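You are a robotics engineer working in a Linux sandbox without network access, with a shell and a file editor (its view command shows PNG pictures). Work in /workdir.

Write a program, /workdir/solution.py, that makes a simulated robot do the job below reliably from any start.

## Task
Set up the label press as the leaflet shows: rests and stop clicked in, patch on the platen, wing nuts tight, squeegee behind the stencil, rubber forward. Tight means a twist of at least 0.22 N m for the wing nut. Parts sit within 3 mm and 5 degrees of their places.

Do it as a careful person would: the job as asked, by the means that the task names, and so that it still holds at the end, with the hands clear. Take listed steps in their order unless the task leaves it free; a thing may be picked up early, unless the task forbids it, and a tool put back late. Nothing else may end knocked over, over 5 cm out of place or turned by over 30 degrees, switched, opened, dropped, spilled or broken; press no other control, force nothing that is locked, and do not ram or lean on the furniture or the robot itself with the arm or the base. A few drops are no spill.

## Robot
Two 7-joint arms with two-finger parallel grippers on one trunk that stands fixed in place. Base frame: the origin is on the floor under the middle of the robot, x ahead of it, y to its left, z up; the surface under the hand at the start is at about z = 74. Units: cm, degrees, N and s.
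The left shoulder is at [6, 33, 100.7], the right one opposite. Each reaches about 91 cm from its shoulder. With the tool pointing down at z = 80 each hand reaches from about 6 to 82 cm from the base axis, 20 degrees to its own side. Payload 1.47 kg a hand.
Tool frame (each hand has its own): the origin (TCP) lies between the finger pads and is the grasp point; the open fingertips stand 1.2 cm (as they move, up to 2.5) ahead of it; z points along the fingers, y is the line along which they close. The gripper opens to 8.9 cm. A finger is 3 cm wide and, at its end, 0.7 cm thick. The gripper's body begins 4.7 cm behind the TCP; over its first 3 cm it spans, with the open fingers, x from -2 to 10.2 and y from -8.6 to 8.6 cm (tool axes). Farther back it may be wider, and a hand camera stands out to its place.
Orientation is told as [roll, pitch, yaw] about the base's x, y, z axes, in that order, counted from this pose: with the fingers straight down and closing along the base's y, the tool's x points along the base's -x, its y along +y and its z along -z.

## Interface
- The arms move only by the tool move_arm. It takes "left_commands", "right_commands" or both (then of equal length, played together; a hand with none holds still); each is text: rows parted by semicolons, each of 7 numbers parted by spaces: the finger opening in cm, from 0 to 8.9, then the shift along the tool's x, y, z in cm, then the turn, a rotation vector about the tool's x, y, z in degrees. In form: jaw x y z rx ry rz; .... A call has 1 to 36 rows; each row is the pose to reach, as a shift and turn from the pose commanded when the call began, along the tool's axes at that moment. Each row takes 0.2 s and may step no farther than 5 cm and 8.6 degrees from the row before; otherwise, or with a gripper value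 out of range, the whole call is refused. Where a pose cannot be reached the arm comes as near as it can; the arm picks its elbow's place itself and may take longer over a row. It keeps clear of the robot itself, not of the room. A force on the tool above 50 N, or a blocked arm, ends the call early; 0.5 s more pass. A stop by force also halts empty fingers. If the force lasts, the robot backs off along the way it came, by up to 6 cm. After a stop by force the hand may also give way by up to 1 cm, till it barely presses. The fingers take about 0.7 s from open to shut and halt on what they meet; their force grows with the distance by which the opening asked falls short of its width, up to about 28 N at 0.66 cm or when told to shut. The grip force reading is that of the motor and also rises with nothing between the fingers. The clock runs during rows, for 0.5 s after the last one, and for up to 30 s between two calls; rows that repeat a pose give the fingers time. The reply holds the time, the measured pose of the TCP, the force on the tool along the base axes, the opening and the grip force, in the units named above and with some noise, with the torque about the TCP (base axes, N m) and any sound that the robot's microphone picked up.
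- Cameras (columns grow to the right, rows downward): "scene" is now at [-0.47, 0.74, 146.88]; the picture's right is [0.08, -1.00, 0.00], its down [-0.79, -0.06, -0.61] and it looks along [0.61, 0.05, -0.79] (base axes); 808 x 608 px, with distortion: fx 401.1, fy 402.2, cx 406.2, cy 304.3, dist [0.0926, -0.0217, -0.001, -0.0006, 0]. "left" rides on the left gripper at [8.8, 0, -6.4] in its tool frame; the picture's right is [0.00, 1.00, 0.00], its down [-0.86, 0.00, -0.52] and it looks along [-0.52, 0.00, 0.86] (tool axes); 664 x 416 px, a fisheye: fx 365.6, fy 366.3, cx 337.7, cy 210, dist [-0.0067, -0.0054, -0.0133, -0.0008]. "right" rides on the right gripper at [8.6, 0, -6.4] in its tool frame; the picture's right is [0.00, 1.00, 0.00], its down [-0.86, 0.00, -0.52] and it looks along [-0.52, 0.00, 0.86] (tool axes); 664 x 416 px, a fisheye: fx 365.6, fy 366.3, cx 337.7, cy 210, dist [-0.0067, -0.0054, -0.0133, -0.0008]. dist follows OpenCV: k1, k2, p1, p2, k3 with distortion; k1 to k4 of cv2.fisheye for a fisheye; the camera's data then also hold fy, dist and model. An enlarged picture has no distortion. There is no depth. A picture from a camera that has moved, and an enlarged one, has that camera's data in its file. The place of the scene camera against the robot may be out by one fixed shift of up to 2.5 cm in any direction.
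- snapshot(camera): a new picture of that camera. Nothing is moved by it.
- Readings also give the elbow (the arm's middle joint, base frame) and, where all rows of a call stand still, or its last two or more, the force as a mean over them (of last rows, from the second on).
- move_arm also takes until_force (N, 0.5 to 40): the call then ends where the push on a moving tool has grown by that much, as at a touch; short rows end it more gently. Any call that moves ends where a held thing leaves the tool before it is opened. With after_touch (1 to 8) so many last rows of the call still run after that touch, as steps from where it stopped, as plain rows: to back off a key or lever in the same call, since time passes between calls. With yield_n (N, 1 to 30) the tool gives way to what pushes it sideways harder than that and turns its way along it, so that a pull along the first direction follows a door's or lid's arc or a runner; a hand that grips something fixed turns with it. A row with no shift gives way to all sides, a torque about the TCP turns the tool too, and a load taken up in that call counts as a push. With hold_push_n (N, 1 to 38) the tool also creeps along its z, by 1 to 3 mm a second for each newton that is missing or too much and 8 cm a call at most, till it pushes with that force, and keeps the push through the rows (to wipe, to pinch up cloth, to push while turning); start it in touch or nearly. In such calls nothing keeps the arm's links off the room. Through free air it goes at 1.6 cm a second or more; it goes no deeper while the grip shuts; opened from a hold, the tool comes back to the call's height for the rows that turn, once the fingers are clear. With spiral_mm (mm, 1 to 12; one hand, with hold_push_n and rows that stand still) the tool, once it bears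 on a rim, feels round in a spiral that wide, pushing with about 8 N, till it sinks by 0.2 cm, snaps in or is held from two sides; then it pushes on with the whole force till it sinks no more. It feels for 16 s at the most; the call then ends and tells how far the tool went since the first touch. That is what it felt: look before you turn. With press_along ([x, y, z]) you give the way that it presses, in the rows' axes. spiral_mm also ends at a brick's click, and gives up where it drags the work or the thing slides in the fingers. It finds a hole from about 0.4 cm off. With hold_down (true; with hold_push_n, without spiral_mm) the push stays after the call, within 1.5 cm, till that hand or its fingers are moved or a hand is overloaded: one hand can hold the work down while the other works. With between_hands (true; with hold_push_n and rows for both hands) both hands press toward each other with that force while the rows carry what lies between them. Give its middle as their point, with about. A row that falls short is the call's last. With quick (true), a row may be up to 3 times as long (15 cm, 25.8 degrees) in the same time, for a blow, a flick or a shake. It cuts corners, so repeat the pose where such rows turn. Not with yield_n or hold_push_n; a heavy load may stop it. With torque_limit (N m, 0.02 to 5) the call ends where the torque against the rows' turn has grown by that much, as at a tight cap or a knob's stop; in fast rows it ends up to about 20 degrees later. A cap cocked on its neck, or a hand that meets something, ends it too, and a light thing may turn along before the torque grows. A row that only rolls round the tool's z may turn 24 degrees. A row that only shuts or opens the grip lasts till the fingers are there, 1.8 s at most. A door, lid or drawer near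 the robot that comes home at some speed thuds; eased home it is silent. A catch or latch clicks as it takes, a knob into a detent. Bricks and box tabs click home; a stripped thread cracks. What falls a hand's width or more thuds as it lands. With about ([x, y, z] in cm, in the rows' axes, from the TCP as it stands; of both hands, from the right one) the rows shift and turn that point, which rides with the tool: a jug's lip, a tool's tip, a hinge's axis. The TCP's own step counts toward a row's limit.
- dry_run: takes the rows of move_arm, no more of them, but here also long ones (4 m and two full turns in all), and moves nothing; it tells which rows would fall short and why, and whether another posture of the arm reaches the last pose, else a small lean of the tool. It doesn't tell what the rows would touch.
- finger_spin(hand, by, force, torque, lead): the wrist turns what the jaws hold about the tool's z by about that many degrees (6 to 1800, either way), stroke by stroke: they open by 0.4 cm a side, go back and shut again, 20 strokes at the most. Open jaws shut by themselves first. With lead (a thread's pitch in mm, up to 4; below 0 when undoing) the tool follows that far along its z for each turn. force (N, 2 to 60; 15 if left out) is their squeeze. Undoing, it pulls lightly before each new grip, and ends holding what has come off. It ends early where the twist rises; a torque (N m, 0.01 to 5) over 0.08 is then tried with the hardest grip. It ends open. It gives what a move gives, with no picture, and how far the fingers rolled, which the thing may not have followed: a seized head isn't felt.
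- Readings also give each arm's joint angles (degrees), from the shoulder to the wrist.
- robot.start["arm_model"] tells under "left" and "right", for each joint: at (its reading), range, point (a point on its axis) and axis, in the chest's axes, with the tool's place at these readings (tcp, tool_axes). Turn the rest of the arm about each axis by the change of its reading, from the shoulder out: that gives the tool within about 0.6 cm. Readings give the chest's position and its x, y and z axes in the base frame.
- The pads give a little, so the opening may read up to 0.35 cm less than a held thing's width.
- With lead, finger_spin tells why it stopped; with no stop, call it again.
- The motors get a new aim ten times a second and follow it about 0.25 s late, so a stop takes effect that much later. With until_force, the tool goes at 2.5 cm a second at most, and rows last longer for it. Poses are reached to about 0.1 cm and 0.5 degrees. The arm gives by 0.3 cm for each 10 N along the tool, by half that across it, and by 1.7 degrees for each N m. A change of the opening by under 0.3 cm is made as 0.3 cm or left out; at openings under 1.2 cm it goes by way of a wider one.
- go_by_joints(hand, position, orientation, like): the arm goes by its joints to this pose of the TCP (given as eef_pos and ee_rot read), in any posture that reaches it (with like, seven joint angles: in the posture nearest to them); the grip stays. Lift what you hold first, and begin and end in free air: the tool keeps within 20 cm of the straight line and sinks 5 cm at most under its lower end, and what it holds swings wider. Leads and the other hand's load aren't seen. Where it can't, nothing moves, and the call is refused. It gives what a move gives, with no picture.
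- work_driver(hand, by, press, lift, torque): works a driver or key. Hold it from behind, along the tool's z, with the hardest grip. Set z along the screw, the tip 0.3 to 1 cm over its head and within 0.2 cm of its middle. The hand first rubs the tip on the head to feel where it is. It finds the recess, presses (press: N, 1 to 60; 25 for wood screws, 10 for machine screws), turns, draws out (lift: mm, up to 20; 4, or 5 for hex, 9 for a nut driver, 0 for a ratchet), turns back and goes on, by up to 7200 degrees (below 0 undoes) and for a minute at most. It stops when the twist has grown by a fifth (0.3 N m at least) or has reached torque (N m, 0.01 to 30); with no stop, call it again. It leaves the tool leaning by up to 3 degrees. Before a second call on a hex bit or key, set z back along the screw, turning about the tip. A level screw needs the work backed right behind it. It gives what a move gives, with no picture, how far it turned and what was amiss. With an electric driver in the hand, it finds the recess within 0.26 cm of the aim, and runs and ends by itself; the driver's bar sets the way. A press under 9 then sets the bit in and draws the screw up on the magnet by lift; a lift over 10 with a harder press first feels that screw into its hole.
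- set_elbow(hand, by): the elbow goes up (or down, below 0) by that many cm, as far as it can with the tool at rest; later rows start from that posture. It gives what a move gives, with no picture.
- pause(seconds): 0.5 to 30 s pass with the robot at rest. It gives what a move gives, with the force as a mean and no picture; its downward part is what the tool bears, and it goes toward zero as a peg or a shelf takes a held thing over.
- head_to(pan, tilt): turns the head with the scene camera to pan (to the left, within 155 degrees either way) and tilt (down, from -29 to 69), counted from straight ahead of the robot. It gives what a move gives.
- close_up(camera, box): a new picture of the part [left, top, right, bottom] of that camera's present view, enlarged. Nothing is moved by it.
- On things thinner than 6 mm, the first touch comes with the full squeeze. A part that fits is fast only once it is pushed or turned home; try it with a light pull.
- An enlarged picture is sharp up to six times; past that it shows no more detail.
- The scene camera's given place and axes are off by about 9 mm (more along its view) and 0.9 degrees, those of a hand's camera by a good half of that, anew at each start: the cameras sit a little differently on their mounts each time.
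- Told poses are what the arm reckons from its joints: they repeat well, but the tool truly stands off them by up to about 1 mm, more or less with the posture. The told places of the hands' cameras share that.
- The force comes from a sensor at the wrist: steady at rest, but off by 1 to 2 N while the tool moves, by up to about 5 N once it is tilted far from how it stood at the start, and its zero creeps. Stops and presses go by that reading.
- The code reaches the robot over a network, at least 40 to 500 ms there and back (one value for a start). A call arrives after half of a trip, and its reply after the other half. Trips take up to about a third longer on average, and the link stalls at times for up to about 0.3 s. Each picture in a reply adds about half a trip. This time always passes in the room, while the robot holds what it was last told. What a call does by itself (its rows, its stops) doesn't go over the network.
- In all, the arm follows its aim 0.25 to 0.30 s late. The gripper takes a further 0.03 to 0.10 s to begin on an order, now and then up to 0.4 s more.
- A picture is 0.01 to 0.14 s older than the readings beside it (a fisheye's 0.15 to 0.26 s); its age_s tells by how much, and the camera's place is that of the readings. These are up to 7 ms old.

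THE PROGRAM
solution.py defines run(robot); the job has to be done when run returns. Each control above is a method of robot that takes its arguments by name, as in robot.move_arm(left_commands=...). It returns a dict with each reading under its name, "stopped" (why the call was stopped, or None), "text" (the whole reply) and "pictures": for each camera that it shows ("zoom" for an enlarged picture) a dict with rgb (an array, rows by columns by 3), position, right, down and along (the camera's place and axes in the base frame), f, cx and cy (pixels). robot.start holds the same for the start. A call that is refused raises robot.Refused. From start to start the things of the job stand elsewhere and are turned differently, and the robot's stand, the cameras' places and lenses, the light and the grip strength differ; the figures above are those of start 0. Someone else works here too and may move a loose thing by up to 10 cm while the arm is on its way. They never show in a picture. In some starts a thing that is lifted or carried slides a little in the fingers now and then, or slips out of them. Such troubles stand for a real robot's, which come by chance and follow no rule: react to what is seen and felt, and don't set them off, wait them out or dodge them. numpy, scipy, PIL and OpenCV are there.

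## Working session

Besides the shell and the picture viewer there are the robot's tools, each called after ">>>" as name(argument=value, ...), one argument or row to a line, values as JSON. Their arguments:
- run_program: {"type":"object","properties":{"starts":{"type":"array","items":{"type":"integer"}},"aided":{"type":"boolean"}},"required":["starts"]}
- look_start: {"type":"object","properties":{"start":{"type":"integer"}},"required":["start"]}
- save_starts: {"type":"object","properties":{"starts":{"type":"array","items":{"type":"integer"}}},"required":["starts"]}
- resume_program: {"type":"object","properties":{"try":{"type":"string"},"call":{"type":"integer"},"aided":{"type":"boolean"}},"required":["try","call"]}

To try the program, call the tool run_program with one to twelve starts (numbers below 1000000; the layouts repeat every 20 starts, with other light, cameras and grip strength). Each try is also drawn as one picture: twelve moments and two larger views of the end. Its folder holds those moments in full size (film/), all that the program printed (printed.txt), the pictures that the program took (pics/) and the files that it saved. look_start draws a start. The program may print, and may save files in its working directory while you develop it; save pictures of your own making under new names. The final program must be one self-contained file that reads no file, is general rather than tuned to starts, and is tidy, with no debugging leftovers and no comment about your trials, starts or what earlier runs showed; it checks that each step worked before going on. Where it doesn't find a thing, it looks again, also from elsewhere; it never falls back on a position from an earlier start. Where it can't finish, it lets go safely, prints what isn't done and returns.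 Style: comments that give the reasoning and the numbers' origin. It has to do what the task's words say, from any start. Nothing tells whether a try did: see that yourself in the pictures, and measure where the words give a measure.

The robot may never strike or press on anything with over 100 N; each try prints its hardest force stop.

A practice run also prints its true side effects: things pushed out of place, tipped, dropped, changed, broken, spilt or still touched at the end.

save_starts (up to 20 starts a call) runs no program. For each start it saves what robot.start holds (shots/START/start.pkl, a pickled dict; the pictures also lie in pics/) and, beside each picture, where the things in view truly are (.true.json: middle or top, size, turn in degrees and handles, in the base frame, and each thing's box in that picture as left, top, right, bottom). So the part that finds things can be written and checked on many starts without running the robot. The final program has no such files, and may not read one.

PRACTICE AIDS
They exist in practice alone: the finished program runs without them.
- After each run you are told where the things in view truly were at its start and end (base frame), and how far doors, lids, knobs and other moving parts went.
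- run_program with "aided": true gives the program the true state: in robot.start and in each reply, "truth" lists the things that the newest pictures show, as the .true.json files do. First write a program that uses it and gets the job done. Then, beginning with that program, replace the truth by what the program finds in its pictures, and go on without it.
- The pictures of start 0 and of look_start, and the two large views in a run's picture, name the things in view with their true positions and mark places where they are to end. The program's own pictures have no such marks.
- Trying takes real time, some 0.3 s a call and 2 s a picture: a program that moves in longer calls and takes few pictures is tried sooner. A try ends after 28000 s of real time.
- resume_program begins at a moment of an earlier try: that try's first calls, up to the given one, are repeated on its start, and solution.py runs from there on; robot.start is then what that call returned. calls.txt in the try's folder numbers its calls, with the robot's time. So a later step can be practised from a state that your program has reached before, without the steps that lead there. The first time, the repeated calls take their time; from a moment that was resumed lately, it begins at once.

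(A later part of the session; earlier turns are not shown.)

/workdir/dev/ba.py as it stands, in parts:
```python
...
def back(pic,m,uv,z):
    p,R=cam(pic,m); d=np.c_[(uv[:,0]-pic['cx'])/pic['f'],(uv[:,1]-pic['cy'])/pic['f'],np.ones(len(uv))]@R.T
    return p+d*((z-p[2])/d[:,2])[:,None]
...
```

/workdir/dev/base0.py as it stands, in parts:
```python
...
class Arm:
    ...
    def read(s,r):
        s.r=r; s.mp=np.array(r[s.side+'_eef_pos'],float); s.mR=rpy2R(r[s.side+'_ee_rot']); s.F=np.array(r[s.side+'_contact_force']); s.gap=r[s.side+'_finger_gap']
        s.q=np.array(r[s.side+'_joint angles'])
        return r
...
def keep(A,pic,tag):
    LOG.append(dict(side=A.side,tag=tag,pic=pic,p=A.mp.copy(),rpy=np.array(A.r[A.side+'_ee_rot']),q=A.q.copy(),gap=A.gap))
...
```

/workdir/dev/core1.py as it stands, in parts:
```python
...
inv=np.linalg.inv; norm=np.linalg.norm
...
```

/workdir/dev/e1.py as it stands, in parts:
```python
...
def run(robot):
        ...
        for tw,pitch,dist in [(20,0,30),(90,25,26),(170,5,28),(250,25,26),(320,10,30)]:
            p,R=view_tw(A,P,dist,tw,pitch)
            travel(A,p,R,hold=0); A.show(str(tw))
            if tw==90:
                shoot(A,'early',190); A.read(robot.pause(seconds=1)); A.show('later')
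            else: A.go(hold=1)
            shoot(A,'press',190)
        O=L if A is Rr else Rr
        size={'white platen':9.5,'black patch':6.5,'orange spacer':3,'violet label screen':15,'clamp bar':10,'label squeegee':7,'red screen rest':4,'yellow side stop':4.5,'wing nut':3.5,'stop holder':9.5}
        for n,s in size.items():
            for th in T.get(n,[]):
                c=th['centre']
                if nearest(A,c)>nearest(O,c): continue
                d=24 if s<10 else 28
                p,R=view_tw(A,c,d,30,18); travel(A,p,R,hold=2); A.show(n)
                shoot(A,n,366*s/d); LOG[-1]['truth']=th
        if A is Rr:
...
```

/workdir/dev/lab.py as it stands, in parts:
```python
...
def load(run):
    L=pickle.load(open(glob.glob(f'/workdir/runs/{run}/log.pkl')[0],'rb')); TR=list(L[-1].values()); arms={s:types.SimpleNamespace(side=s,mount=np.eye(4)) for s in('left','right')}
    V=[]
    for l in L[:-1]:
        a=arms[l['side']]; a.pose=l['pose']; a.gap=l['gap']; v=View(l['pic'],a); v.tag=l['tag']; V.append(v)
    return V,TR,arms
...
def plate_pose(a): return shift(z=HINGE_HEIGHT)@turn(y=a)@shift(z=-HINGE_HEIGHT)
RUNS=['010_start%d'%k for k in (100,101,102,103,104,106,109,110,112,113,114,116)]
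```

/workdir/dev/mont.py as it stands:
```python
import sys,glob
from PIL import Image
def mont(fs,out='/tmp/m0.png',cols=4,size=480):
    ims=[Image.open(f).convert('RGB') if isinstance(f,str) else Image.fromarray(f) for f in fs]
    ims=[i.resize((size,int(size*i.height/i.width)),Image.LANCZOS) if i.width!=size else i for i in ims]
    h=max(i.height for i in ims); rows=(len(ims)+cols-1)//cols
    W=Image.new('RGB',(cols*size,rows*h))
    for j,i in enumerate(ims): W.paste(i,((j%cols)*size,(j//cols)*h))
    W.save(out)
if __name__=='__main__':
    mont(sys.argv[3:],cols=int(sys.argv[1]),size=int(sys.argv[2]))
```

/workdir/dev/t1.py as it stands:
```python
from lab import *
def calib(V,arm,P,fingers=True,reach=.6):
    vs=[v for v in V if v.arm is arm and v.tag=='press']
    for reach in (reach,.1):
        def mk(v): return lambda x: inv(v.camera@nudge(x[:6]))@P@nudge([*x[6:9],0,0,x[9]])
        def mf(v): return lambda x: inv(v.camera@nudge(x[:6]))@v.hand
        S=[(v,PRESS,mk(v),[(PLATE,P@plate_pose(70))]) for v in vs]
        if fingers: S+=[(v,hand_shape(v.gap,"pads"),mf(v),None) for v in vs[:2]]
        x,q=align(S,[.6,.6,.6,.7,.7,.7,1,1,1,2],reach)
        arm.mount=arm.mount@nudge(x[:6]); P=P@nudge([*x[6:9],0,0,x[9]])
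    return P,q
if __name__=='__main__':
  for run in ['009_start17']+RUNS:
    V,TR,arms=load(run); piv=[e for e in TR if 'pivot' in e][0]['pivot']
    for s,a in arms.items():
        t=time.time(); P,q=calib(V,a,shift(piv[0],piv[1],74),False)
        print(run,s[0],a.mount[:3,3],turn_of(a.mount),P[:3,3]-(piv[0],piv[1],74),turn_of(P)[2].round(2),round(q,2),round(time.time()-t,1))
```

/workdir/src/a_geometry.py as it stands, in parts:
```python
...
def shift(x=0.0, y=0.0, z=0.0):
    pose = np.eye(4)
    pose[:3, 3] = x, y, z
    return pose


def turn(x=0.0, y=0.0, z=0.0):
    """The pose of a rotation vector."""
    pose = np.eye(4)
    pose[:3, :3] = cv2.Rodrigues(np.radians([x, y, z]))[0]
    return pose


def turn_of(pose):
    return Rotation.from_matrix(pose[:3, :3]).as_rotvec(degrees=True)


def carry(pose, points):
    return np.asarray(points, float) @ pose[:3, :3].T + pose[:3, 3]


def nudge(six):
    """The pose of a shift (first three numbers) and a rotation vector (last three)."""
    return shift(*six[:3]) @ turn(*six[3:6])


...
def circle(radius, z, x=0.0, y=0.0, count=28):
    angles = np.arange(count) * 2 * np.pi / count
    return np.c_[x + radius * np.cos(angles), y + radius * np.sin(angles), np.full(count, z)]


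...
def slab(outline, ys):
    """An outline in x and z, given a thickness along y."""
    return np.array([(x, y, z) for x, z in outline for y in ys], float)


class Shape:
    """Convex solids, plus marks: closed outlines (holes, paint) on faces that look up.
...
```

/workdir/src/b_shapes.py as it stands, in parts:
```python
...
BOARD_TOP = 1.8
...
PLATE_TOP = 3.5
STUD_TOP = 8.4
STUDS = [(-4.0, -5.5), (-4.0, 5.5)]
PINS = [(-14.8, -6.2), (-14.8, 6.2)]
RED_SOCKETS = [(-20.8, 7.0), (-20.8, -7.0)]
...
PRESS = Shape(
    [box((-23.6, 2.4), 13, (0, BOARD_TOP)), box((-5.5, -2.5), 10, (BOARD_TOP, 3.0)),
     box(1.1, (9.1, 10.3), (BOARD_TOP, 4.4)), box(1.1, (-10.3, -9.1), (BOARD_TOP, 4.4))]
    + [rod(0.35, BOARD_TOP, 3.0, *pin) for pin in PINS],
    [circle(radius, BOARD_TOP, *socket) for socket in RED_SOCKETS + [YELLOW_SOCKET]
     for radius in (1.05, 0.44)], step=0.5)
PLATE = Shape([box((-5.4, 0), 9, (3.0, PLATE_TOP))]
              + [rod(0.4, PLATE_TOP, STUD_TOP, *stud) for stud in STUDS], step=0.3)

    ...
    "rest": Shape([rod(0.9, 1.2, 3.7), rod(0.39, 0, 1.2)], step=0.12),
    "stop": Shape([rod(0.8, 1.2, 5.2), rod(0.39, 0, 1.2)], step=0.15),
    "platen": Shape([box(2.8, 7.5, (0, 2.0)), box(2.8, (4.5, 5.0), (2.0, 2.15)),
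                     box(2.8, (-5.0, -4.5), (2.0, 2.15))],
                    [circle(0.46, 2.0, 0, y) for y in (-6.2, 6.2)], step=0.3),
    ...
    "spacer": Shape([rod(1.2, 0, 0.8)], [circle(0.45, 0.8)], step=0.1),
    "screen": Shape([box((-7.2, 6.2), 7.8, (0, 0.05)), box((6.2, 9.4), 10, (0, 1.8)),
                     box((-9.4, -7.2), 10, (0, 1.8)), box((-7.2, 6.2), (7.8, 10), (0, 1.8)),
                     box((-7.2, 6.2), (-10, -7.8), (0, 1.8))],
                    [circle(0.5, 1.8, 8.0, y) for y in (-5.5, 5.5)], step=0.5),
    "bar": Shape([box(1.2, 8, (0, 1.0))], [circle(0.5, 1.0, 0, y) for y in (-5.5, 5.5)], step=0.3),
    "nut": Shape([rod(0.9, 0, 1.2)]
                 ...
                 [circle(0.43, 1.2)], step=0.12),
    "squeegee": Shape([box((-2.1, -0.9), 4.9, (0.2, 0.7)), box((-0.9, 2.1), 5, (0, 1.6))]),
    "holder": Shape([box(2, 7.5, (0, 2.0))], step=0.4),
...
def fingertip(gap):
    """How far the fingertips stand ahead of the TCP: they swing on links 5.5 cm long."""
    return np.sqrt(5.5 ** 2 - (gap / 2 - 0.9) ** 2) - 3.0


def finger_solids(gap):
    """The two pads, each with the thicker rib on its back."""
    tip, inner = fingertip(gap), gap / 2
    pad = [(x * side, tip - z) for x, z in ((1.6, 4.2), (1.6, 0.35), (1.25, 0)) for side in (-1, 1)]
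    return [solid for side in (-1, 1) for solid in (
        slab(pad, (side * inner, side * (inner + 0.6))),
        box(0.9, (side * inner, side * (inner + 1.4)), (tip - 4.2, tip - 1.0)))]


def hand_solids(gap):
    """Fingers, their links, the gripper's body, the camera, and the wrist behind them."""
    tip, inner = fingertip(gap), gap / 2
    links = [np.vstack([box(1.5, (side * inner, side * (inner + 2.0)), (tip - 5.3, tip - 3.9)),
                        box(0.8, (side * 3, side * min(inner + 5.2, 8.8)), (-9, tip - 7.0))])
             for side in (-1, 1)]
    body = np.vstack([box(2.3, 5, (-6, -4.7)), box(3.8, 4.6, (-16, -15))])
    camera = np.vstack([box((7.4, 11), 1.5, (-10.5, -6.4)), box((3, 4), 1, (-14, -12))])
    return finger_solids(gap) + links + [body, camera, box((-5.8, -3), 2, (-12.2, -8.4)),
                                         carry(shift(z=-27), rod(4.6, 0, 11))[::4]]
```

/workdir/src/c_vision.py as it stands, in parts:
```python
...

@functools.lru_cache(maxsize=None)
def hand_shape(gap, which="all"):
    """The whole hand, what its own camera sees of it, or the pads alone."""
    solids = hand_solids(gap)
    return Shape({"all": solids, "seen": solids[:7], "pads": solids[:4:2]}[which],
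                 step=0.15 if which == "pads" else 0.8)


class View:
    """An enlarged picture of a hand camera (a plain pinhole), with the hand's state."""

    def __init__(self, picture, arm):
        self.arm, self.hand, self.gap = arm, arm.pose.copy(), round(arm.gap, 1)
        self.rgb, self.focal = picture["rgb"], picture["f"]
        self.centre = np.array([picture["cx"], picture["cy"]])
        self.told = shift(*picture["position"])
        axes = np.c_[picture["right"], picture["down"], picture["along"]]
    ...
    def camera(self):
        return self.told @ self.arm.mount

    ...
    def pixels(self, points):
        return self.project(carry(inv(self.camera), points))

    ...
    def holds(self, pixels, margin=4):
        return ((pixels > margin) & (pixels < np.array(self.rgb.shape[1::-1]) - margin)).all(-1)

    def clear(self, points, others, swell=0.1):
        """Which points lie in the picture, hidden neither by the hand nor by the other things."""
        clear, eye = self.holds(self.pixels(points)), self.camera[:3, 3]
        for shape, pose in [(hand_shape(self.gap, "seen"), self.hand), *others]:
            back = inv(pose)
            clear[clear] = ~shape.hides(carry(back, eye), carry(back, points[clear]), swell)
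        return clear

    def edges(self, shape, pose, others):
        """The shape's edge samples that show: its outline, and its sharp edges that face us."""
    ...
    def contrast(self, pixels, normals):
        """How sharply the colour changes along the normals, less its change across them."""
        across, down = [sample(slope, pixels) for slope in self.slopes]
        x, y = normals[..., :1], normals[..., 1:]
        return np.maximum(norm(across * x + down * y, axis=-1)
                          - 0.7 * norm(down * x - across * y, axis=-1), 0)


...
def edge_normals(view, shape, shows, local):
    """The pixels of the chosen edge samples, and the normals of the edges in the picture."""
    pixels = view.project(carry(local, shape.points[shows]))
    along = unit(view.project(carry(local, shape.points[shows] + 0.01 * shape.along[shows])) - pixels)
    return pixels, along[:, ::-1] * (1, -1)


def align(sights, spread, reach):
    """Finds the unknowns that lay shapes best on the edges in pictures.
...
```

View /tmp/m0.png

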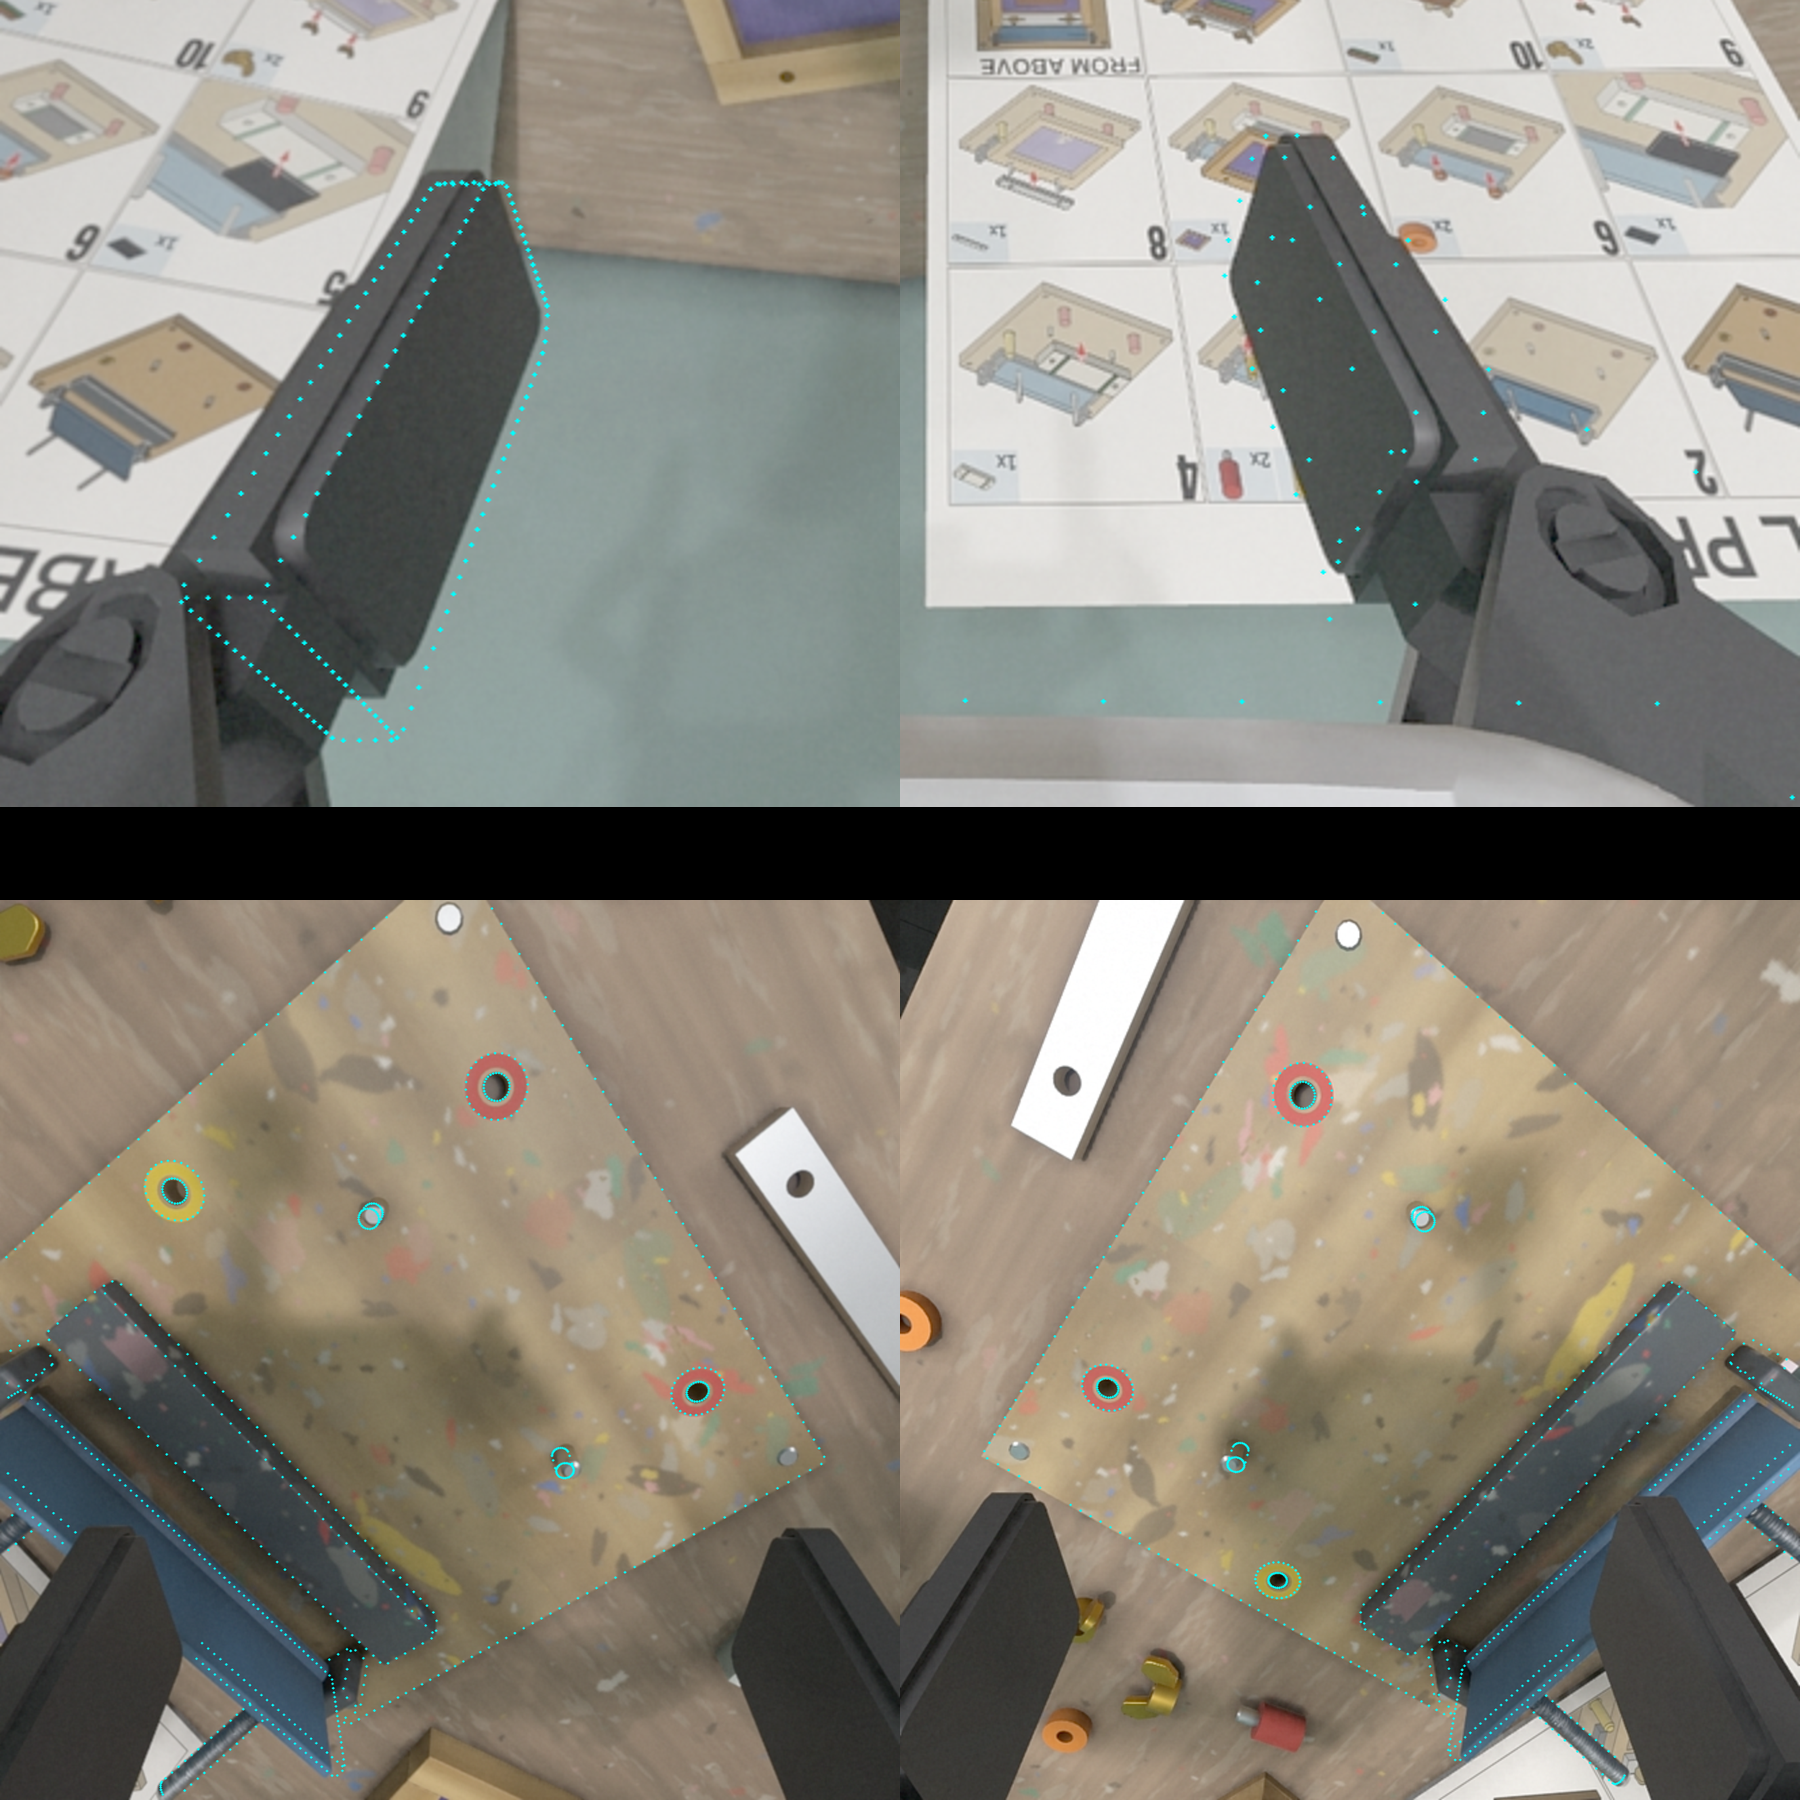

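```bash
cd /workdir/dev; cat > dims.py <<'E'
from t1 import *
from scipy.optimize import minimize
def score(sh,sights,w,keep=None):
    tot=0
    for v,T,o in sights:
        s=v.edges(sh,T,o)
        if keep is not None: s&=keep(sh)
        if s.sum()<3: continue
        loc=inv(v.camera)@T; u,n=edge_normals(v,sh,s,loc); k=np.linspace(-2,2,9)
        px=np.maximum(w*v.focal/carry(loc,sh.points[s])[:,2:],.4)
        c=v.contrast(u[:,None]+(k*px)[...,None]*n[:,None],n[:,None]); c=(c/(c+.1))@np.exp(-k**2/2)
        tot+=c.mean()
    return tot/len(sights)
def fitdims(name,make,p0,sights,keep=None,ws=(.06,.02),span=.25):
    keys=list(p0); p=np.array([p0[k] for k in keys],float)
    f=lambda p,w:score(make(**dict(zip(keys,p))),sights,w,keep)
    for w in ws:
        for rep in range(2):
            for i in range(len(p)):
                g=np.linspace(-1,1,9)*(span if w>.05 else .06)/(rep+1); sc=[f(p+np.eye(len(p))[i]*d,w) for d in g]; p[i]+=g[int(np.argmax(sc))]
    print(name,{k:round(float(x),2) for k,x in zip(keys,p)},round(f(p,.02),2),flush=True); return dict(zip(keys,p))
if __name__=='__main__':
    V,TR,arms=load('009_start17'); piv=[e for e in TR if 'pivot' in e][0]['pivot']; P={}
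    for s,a in arms.items(): P[s],q=calib(V,a,shift(piv[0],piv[1],74),False)
    pv=[v for v in V if v.tag=='press']
    S=[(v,P[v.arm.side],[(PLATE,P[v.arm.side]@plate_pose(70))]) for v in pv[::2]]
    fitdims('pins',lambda r,h,x,y,r2:Shape([np.vstack([rod(r,1.8,h-.1,x,s*y),circle(r2,h,x,s*y)]) for s in(1,-1)],step=.1),dict(h=3.0,r=.38,x=-14.8,y=6.2,r2=.3),S)
    fitdims('dark',lambda a,b,y,h:Shape([box((a,b),y,(1.8,h))],step=.5),dict(a=-5.5,b=-2.5,y=10,h=3),S)
    fitdims('blocks',lambda a,b,c,d,h:Shape([box((a,b),(s*c,s*d),(1.8,h)) for s in (1,-1)],step=.2),dict(a=-1.1,b=1.1,c=9.1,d=10.3,h=4.4),S)
    fitdims('rings',lambda r,x,y,a,b:Shape([box(.1,.1,.1)],[circle(r,1.8,*c) for c in((x,y),(x,-y),(a,b))]),dict(r=1.05,x=-20.8,y=7,a=-9.6,b=-11),S,ws=(.02,))
    fitdims('board',lambda a,b,y:Shape([box((a,b),y,(0,1.8))],step=.5),dict(a=-23.6,b=2.4,y=13),S,ws=(.02,))
    S=[(v,P[v.arm.side]@plate_pose(70),[]) for v in pv]
    fitdims('plate',lambda a,y,lo,hi:Shape([box((a,0),y,(lo,hi))],step=.5),dict(a=-5.4,y=9,lo=3.05,hi=3.5),S,keep=lambda s:s.points[:,0]<-1)
    fitdims('studs',lambda r,h,x,y:Shape([rod(r,5,h,x,s*y) for s in(1,-1)],step=.1),dict(r=.4,h=8.4,x=-4,y=5.5),S,keep=lambda s:s.points[:,2]>5.1)
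    def part(tag,kind,idx=0,pre=np.eye(4)):
        e=[e for e in TR if e['name']==tag][idx]; T=shift(*e['centre'][:2],e['foot_top_z'][0])@turn(z=e['yaw']-90)@pre
        vs=[v for v in V if v.tag==tag and v.holds(v.pixels(T[:3,3]),150)]
        for r in(.2,.05):
            x,q=align([(v,SHAPES[kind],(lambda x,v=v:inv(v.camera)@T@nudge([*x[:3],0,0,x[3]])),[]) for v in vs],[.3,.3,.01,2],r); T=T@nudge([*x[:3],0,0,x[3]])
        print(tag,len(vs),round(q,2)); return [(v,T,[]) for v in vs]
    S=part('label squeegee','squeegee')
    fitdims('sq',lambda a,y,lo,hi,b,c,w,h:Shape([box((a,b),y,(lo,hi)),box((b,c),w,(0,h))]),dict(a=-2.1,y=4.9,lo=.2,hi=.7,b=-.9,c=2.1,w=5,h=1.6),S,span=.4)
    S=part('white platen','platen')
    fitdims('platen',lambda h,a,b,t,r:Shape([box(2.8,7.5,(0,h))]+[box(2.8,(s*a,s*b),(h,t)) for s in(1,-1)],[circle(r,h,0,y) for y in(-6.2,6.2)]),dict(h=2,a=4.5,b=5,t=2.16,r=.46),S,ws=(.02,))
    S=part('violet label screen','screen')
    fitdims('screen',lambda a,b,c,r,x,m:Shape([box((a,b),c,(0,m)),box((b,9.4),10,(0,1.8)),box((-9.4,a),10,(0,1.8)),box((a,b),(c,10),(0,1.8)),box((a,b),(-10,-c),(0,1.8))],[circle(r,1.8,x,y) for y in(-5.5,5.5)],step=.5),dict(a=-7.2,b=6.2,c=7.8,r=.5,x=8,m=.15),S,ws=(.02,))
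    S=part('yellow side stop','stop')
    fitdims('stop',lambda r,h,r2:Shape([np.vstack([rod(r,1.2,h),circle(r2,5.2)])]),dict(r=.8,h=5.0,r2=.6),S)
    S=part('clamp bar','bar')
    fitdims('bar',lambda r,y:Shape([box(1.2, 8, (0, 1.0))],[circle(r,1,0,s*y) for s in(1,-1)]),dict(r=.5,y=5.5),S,ws=(.02,))
E
time python3 dims.py
```

```text
pins {'h': 2.96, 'r': 0.4, 'x': -15.08, 'y': 6.24, 'r2': 0.36} 2.03
dark {'a': -5.53, 'b': -2.52, 'y': 10.02, 'h': 2.95} 2.74
blocks {'a': -1.17, 'b': 0.8, 'c': 8.86, 'd': 9.96, 'h': 4.15} 1.94
rings {'r': 1.04, 'x': -20.79, 'y': 7.01, 'a': -9.57, 'b': -10.98} 3.23
board {'a': -23.59, 'b': 2.47, 'y': 13.03} 1.99
plate {'a': -5.68, 'y': 8.66, 'lo': 3.19, 'hi': 3.58} 2.29
studs {'r': 0.37, 'h': 8.53, 'x': -4.01, 'y': 5.51} 2.69
label squeegee 4 0.54Traceback (most recent call last):
  File "/workdir/dev/dims.py", line 42, in <module>
    fitdims('sq',lambda a,y,lo,hi,b,c,w,h:Shape([box((a,b),y,(lo,hi)),box((b,c),w,(0,h))]),dict(a=-2.1,y=4.9,lo=.2,hi=.7,b=-.9,c=2.1,w=5,h=1.6),S,span=.4)
    ~~~~~~~^^^^^^^^^^^^^^^^^^^^^^^^^^^^^^^^^^^^^^^^^^^^^^^^^^^^^^^^^^^^^^^^^^^^^^^^^^^^^^^^^^^^^^^^^^^^^^^^^^^^^^^^^^^^^^^^^^^^^^^^^^^^^^^^^^^^^^^^^^^^^^^
  File "/workdir/dev/dims.py", line 20, in fitdims
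    g=np.linspace(-1,1,9)*(span if w>.05 else .06)/(rep+1); sc=[f(p+np.eye(len(p))[i]*d,w) for d in g]; p[i]+=g[int(np.argmax(sc))]
                                                                ~^^^^^^^^^^^^^^^^^^^^^^^^^
  File "/workdir/dev/dims.py", line 16, in <lambda>
    f=lambda p,w:score(make(**dict(zip(keys,p))),sights,w,keep)
                       ~~~~^^^^^^^^^^^^^^^^^^^^^
  File "/workdir/dev/dims.py", line 42, in <lambda>
    fitdims('sq',lambda a,y,lo,hi,b,c,w,h:Shape([box((a,b),y,(lo,hi)),box((b,c),w,(0,h))]),dict(a=-2.1,y=4.9,lo=.2,hi=.7,b=-.9,c=2.1,w=5,h=1.6),S,span=.4)
                                          ~~~~~^^^^^^^^^^^^^^^^^^^^^^^^^^^^^^^^^^^^^^^^^^^
  File "/workdir/src/a_geometry.py", line 79, in __init__
    hull = ConvexHull(solid)
  File "scipy/spatial/_qhull.pyx", line 2492, in scipy.spatial._qhull.ConvexHull.__init__
  File "scipy/spatial/_qhull.pyx", line 356, in scipy.spatial._qhull._Qhull.__init__
scipy.spatial._qhull.QhullError: QH6154 Qhull precision error: Initial simplex is flat (facet 1 is coplanar with the interior point)

While executing:  | qhull i Qt
Options selected for Qhull 2020.2.r 2020/08/31:
  run-id 580614547  incidence  Qtriangulate  _pre-merge  _zero-centrum
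  _max-width 9.6  Error-roundoff 6e-15  _one-merge 4.2e-14
  _near-inside 2.1e-13  Visible-distance 1.2e-14  U-max-coplanar 1.2e-14
  Width-outside 2.4e-14  _wide-facet 7.3e-14  _maxoutside 4.8e-14

The input to qhull appears to be less than 3 dimensional, or a
computation has overflowed.

Qhull could not construct a clearly convex simplex from points:
- p1(v4):  -2.2  -4.8   0.4
- p2(v3):  -2.2   4.8   0.4
- p4(v2):  -0.9  -4.8   0.4
- p0(v1):  -2.2  -4.8   0.4

The center point is coplanar with a facet, or a vertex is coplanar
with a neighboring facet.  The maximum round off error for
computing distances is 6e-15.  The center point, facets and distances
to the center point are as follows:

center point   -1.875     -2.4      0.4

facet p2 p4 p0 distance=    0
facet p1 p4 p0 distance= -2.4
facet p1 p2 p0 distance= -0.32
facet p1 p2 p4 distance= -1.1e-16

These points either have a maximum or minimum x-coordinate, or
they maximize the determinant for k coordinates.  Trial points
are first selected from points that maximize a coordinate.

The min and max coordinates for each dimension are:
  0:      -2.2  -2.225e-308  difference=  2.2
  1:      -4.8       4.8  difference=  9.6
  2:       0.4       0.4  difference= 1.11e-16

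If the input should be full dimensional, you have several options that
may determine an initial simplex:
  - use 'QJ'  to joggle the input and make it full dimensional
  - use 'QbB' to scale the points to the unit cube
  - use 'QR0' to randomly rotate the input for different maximum points
  - use 'Qs'  to search all points for the initial simplex
  - use 'En'  to specify a maximum roundoff error less than 6e-15.
  - trace execution with 'T3' to see the determinant for each point.

If the input is lower dimensional:
  - use 'QJ' to joggle the input and make it full dimensional
  - use 'Qbk:0Bk:0' to delete coordinate k from the input.  You should
    pick the coordinate with the least range.  The hull will have the
    correct topology.
  - determine the flat containing the points, rotate the points
    into a coordinate plane, and delete the other coordinates.
  - add one or more points to make the input full dimensional.


real	0m31.791s
user	0m30.341s
sys	0m1.334s
```

```bash
cd /workdir/dev; python3 - <<'E'
s=open('dims.py').read()
s=s.replace("    f=lambda p,w:score(make(**dict(zip(keys,p))),sights,w,keep)","    def f(p,w):\n        try: return score(make(**dict(zip(keys,p))),sights,w,keep)\n        except Exception: return 0")
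for n in ('dark','blocks','rings','board','plate','studs'): s=s.replace("    fitdims('%s'"%n,"    if 0: fitdims('%s'"%n)
s=s.replace("dict(h=3.0,r=.38,x=-14.8,y=6.2,r2=.3),S)","dict(h=3.0,r=.4,x=-15.1,y=6.2,r2=.35),[(v,P[v.arm.side],[]) for v in pv],ws=(.02,))")
open('dims.py','w').write(s)
E
time python3 dims.py 2>&1 | tail -20
cat > t3.py <<'E'
from dims import *
def pads(gap,wp,wm,t0,t1,t2,tip,c):
    T=fingertip(gap)+tip; i=gap/2
    out=lambda w,c:[(s*x,T-z) for x,z in((w,4.2),(w,c),(w-.3*c,.3*c),(w-c,0)) for s in(1,-1)]
    return Shape([np.vstack([slab(out(wp,c),(s*(i+t0),)),slab(out(wm,c),(s*(i+t1),s*(i+t2)))]) for s in(1,-1)],step=.15)
S=[]
for run in ['009_start17']+RUNS[:8]:
    V,TR,arms=load(run); piv=[e for e in TR if 'pivot' in e][0]['pivot']
    for s,a in arms.items():
        P,q=calib(V,a,shift(piv[0],piv[1],74),False); v=[v for v in V if v.arm is a and v.tag=='survey'][1]
        T=v.hand
        def mk(**k):
            sh=pads(8.88,**k); sh.sharp[:]=False; return sh
        if run.startswith('009'): fitdims(s,mk,dict(wp=1.5,wm=1.6,t0=0,t1=.2,t2=.7,tip=0,c=.3),[(v,T,None)],keep=lambda s:s.points[:,2]>-1.6,span=.12)
E
python3 t3.py
```

```text
pins {'h': 3.09, 'r': 0.39, 'x': -15.08, 'y': 6.23, 'r2': 0.36} 2.26
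label squeegee 4 0.54
sq {'a': -2.08, 'y': 4.89, 'lo': 0.69, 'hi': 1.18, 'b': -0.86, 'c': 2.09, 'w': 4.9, 'h': 1.62} 2.79
white platen 4 0.69
platen {'h': 2.01, 'a': 4.44, 'b': 4.91, 't': 2.25, 'r': 0.45} 3.09
violet label screen 3 0.46
screen {'a': -7.11, 'b': 6.29, 'c': 7.82, 'r': 0.56, 'x': 7.91, 'm': 0.24} 1.84
yellow side stop 3 0.64
stop {'r': 0.78, 'h': 4.92, 'r2': 0.57} 2.84
clamp bar 4 0.83
bar {'r': 0.48, 'y': 5.51} 3.04
left {'wp': 1.4, 'wm': 1.62, 't0': 0.06, 't1': 0.12, 't2': 0.71, 'tip': -0.02, 'c': 0.25} 2.66
right {'wp': 1.42, 'wm': 1.62, 't0': 0.07, 't1': 0.12, 't2': 0.72, 'tip': -0.17, 'c': 0.35} 3.38
real	0m22.448s
user	0m21.283s
sys	0m1.233s
```

```bash
cd /workdir/dev; python3 - <<'E'
import cv2,numpy as np
im=cv2.imread('../runs/002_start2/pics/015_zoom.png'); print(im.shape)
k=im.shape[1]/640
src=np.float32([(1353-1280,578-482),(1535-1280,589-482),(1522-1280,763-482),(1343-1280,751-482)])*k
S=36; dst=np.float32([(1,1),(27,1),(27,27),(1,27)])*S
o=cv2.warpPerspective(im,cv2.getPerspectiveTransform(src,dst),(28*S,28*S),flags=cv2.INTER_CUBIC)
o=(255*(o/255.)**.7).astype('uint8'); g=o.copy()
for x in range(-23,3):
    r=int((1+2.4-x)*S); g[r]=(255,255,0); cv2.putText(o,str(x),(2,r),0,.4,(255,0,0));cv2.putText(g,str(x),(2,r),0,.4,(255,0,0))
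for y in range(-13,14):
    c=int((14-y)*S); g[:,c]=(255,255,0); cv2.putText(o,str(y),(c,12),0,.4,(255,0,0));cv2.putText(g,str(y),(c,12),0,.4,(255,0,0))
cv2.imwrite('/tmp/m0.png',(o*.7+g*.3).astype('uint8'))
E
```

```text
(609, 808, 3)
```

View /tmp/m0.png

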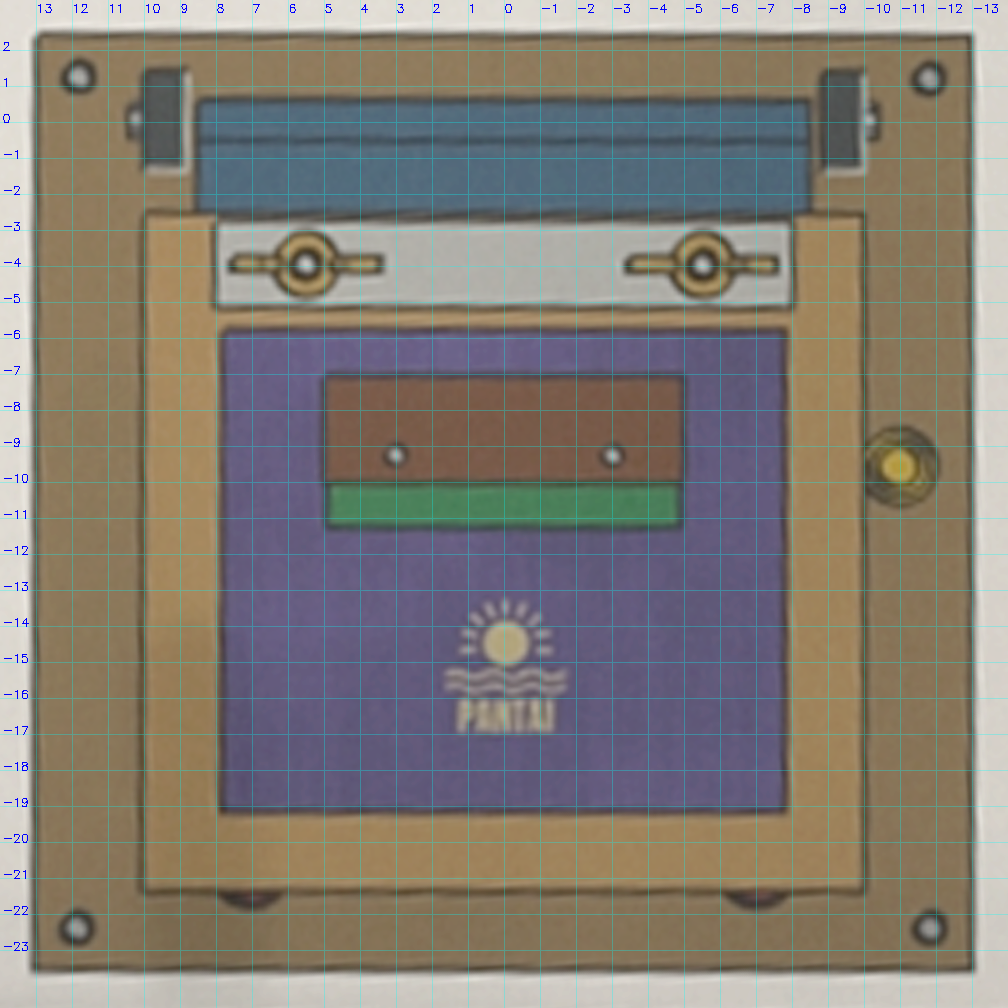

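```bash
cd /workdir
cd src; python3 - <<'E'
s=open('b_shapes.py').read()
s=s.replace("PINS = [(-14.8, -6.2), (-14.8, 6.2)]","PINS = [(-15.1, -6.2), (-15.1, 6.2)]").replace("STUD_TOP = 8.4","STUD_TOP = 8.5")
s=s.replace("box(1.1, (9.1, 10.3), (BOARD_TOP, 4.4)), box(1.1, (-10.3, -9.1), (BOARD_TOP, 4.4))]","box(1.2, (8.8, 10), (BOARD_TOP, 4.3)), box(1.2, (-10, -8.8), (BOARD_TOP, 4.3))]")
s=s.replace("rod(0.35, BOARD_TOP, 3.0, *pin)","rod(0.39, BOARD_TOP, 3.1, *pin)")
s=s.replace("box((-5.4, 0), 9, (3.0, PLATE_TOP))","box((-5.6, 0), 8.5, (3.1, PLATE_TOP))").replace("rod(0.4, PLATE_TOP, STUD_TOP","rod(0.38, PLATE_TOP, STUD_TOP")
s=s.replace("box(2.8, (4.5, 5.0), (2.0, 2.15))","box(2.8, (4.45, 4.93), (2.0, 2.2))").replace("box(2.8, (-5.0, -4.5), (2.0, 2.15))","box(2.8, (-4.93, -4.45), (2.0, 2.2))")
s=s.replace("4.9, (0.2, 0.7))","4.9, (0.55, 1.1))").replace("7.8, (0, 0.05))","7.8, (0, 0.15))").replace("circle(0.5, 1.8, 8.0, y)","circle(0.5, 1.8, 7.95, y)").replace("circle(0.5, 1.0, 0, y)","circle(0.48, 1.0, 0, y)")
s=s.replace('''Shape([rod(0.8, 1.2, 5.2), rod(0.39, 0, 1.2)], step=0.15)''','''Shape([np.vstack([rod(0.8, 1.2, 4.9), circle(0.55, 5.2)]), rod(0.39, 0, 1.2)],
                  step=0.15)''')
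a=s.index('def finger_solids'); b=s.index('def hand_solids')
s=s[:a]+'''def finger_solids(gap):
    """The two pads (rubber on steel), each with the thicker rib on its back."""
    tip, inner = fingertip(gap), gap / 2

    def outline(half):
        corner = ((half, 4.2), (half, 0.3), (half - 0.1, 0.1), (half - 0.3, 0))
        return [(x * side, tip - z) for x, z in corner for side in (-1, 1)]

    return [solid for side in (-1, 1) for solid in (
        np.vstack([slab(outline(1.42), side * np.array([inner + 0.06])),
                   slab(outline(1.62), side * np.array([inner + 0.12, inner + 0.71]))]),
        box(0.9, (side * inner, side * (inner + 1.4)), (tip - 4.2, tip - 1.0)))]


'''+s[b:]
open('b_shapes.py','w').write(s)
s=open('c_vision.py').read()
a=s.index('@functools'); b=s.index('class View')
s=s[:a]+'''@functools.lru_cache(maxsize=None)
def hand_shape(gap, whole=True):
    """The whole hand, or only what its own camera can see of it."""
    return Shape(hand_solids(gap)[:None if whole else 7], step=0.8)


def pad_outline(gap):
    """The pads, with only those edges that stand free against the room: their last 2.8 cm."""
    pads = Shape(finger_solids(gap)[::2], step=0.15)
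    pads.sharp[:] = False
    pads.normals[0][pads.points[:, 2] < fingertip(gap) - 2.8] = 0
    pads.normals[1][pads.points[:, 2] < fingertip(gap) - 2.8] = 0
    return pads


'''+s[b:]
s=s.replace('hand_shape(self.gap, "seen")','hand_shape(self.gap, False)')
open('c_vision.py','w').write(s)
E
cd ../dev; cat > t1.py <<'E'
from lab import *
def calib(V,arm,P,fingers=True,reach=.6,tip=0):
    vs=[v for v in V if v.arm is arm and v.tag in('press','survey')]; pads=pad_outline(8.88)
    for reach in (reach,.1):
        def mk(v): return lambda x: inv(v.camera@nudge(x[:6]))@P@nudge([*x[6:9],0,0,x[9]])
        def mf(v): return lambda x: inv(v.camera@nudge(x[:6]))@v.hand@shift(z=tip)
        S=[(v,PRESS,mk(v),[(PLATE,P@plate_pose(70))]) for v in vs]
        if fingers: S+=[(v,pads,mf(v),None) for v in vs]
        x,q=align(S,[.6,.6,.6,.7,.7,.7,1,1,1,2],reach)
        arm.mount=arm.mount@nudge(x[:6]); P=P@nudge([*x[6:9],0,0,x[9]])
    return P,q
if __name__=='__main__':
  R={'left':[],'right':[]}
  for run in ['009_start17']+RUNS:
    V,TR,arms=load(run); piv=[e for e in TR if 'pivot' in e][0]['pivot']
    for s,a in arms.items():
        t=time.time(); P,q=calib(V,a,shift(piv[0],piv[1],74),True)
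        e=[]
        for v in V:
            if v.arm is a and v.tag in('press','survey'):
                x,_=align([(v,PRESS,lambda x:inv(v.camera)@P@shift(x=-12)@nudge([*x[:2],0,0,0,x[2]])@shift(x=12),[(PLATE,P@plate_pose(70))])],[1,1,1],.1); e.append(x)
        e=np.array(e)
        print(run,s[0],a.mount[:3,3],turn_of(a.mount),P[:3,3]-(piv[0],piv[1],74),turn_of(P)[2].round(2),round(q,2),'res',abs(e).max(0))
        R[s].append([*P[:3,3]-(piv[0],piv[1],74),turn_of(P)[2]])
  for s in R: print(s,np.mean(R[s],0),np.std(R[s],0))
E
python3 t1.py
```

```text
009_start17 l [-0.14 -0.38  1.21] [-0.24  0.22 -0.17] [-0.   -0.03 -0.04] 0.05 0.76 res [0.03 0.04 0.17]
009_start17 r [ 0.27 -0.04  0.36] [-0.04 -0.06 -0.02] [-0.07 -0.08 -0.11] -0.02 0.77 res [0.09 0.05 0.15]
010_start100 l [-0.12  0.18  0.55] [0.02 0.05 0.38] [-0.03 -0.01 -0.08] 0.03 0.78 res [0.03 0.02 0.04]
010_start100 r [0.02 0.4  0.32] [-0.35  0.26 -0.37] [ 0.07  0.02 -0.07] 0.04 0.79 res [0.04 0.06 0.07]
010_start101 l [ 0.55 -0.24 -0.1 ] [ 0.18 -0.4   0.66] [ 0.01 -0.03 -0.07] -0.03 0.82 res [0.02 0.04 0.05]
010_start101 r [ 0.09  0.34 -0.39] [-0.33  0.26  0.23] [-0.01 -0.09 -0.09] 0.03 0.76 res [0.04 0.06 0.14]
010_start102 l [0.4  0.16 1.35] [-0.19  0.54 -0.13] [-0.1  -0.02 -0.09] 0.08 0.8 res [0.03 0.02 0.13]
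010_start102 r [-0.1   0.52  0.58] [-0.29  0.18  0.01] [-0.04 -0.05 -0.06] 0.0 0.77 res [0.06 0.02 0.12]
010_start103 l [-0.48  0.14 -0.45] [-0.37 -0.04  0.04] [-0.08 -0.06 -0.11] 0.01 0.76 res [0.03 0.04 0.08]
010_start103 r [-0.25  0.19 -0.85] [-0.2  -0.2   0.34] [ 0.    0.03 -0.05] 0.04 0.8 res [0.04 0.03 0.11]
010_start104 l [ 0.29 -0.44  0.76] [-0.1   0.22  0.52] [-0.06  0.01 -0.05] 0.12 0.76 res [0.04 0.04 0.14]
010_start104 r [ 0.24  0.07 -0.16] [ 0.   -0.28  0.53] [-0.05 -0.2  -0.14] -0.15 0.76 res [0.02 0.06 0.09]
010_start106 l [-0.17  0.3   0.57] [-0.21  0.28  0.58] [-0.06 -0.03 -0.07] 0.02 0.8 res [0.03 0.03 0.13]
010_start106 r [-0.1  -0.37 -0.09] [ 0.21  0.18 -0.12] [ 0.02  0.06 -0.07] 0.07 0.79 res [0.03 0.08 0.12]
010_start109 l [-0.33 -0.63  0.67] [-0.51  0.16 -0.2 ] [-0.02 -0.01 -0.06] 0.01 0.79 res [0.03 0.03 0.11]
010_start109 r [-0.05  0.35 -0.03] [-0.22  0.35 -0.4 ] [-0.01 -0.05 -0.08] 0.01 0.78 res [0.05 0.04 0.09]
010_start110 l [-0.24  0.12 -0.39] [-0.34 -0.36 -0.23] [-0.13 -0.06 -0.08] -0.04 0.79 res [0.06 0.05 0.13]
010_start110 r [0.13 0.17 0.4 ] [-0.19  0.33  0.12] [-0.06  0.05 -0.03] 0.04 0.78 res [0.06 0.09 0.44]
010_start112 l [-0.38  0.05  0.5 ] [ 0.12 -0.1   0.05] [-0.05 -0.03 -0.08] -0.01 0.79 res [0.05 0.03 0.15]
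010_start112 r [0.34 0.09 0.16] [0.05 0.64 0.27] [-0.12  0.24 -0.08] 0.21 0.74 res [0.05 0.08 0.08]
010_start113 l [-0.34 -0.68  0.11] [0.1  0.42 0.17] [-0.05  0.04 -0.09] 0.05 0.79 res [0.03 0.02 0.07]
010_start113 r [ 0.42  0.01 -0.38] [ 0.22  0.04 -0.06] [-0.07 -0.14 -0.15] -0.04 0.77 res [0.03 0.04 0.09]
010_start114 l [-0.62 -0.35 -0.11] [-0.1   0.28  0.41] [-0.08  0.04 -0.1 ] 0.07 0.79 res [0.06 0.02 0.16]
010_start114 r [ 0.22 -0.2  -0.08] [-0.17 -0.45  0.42] [-0.23 -0.04 -0.26] 0.12 0.78 res [0.05 0.08 0.07]
010_start116 l [ 0.21 -0.26  0.16] [-0.44 -0.12 -0.15] [-0.04  0.05 -0.1 ] 0.12 0.78 res [0.06 0.04 0.08]
010_start116 r [0.15 0.13 0.09] [-0.69 -0.43 -0.04] [-0.01 -0.02 -0.06] 0.02 0.77 res [0.03 0.02 0.06]
left [-0.05 -0.01 -0.08  0.04] [0.04 0.03 0.02 0.05]
right [-0.05 -0.02 -0.1   0.03] [0.07 0.1  0.06 0.08]
```

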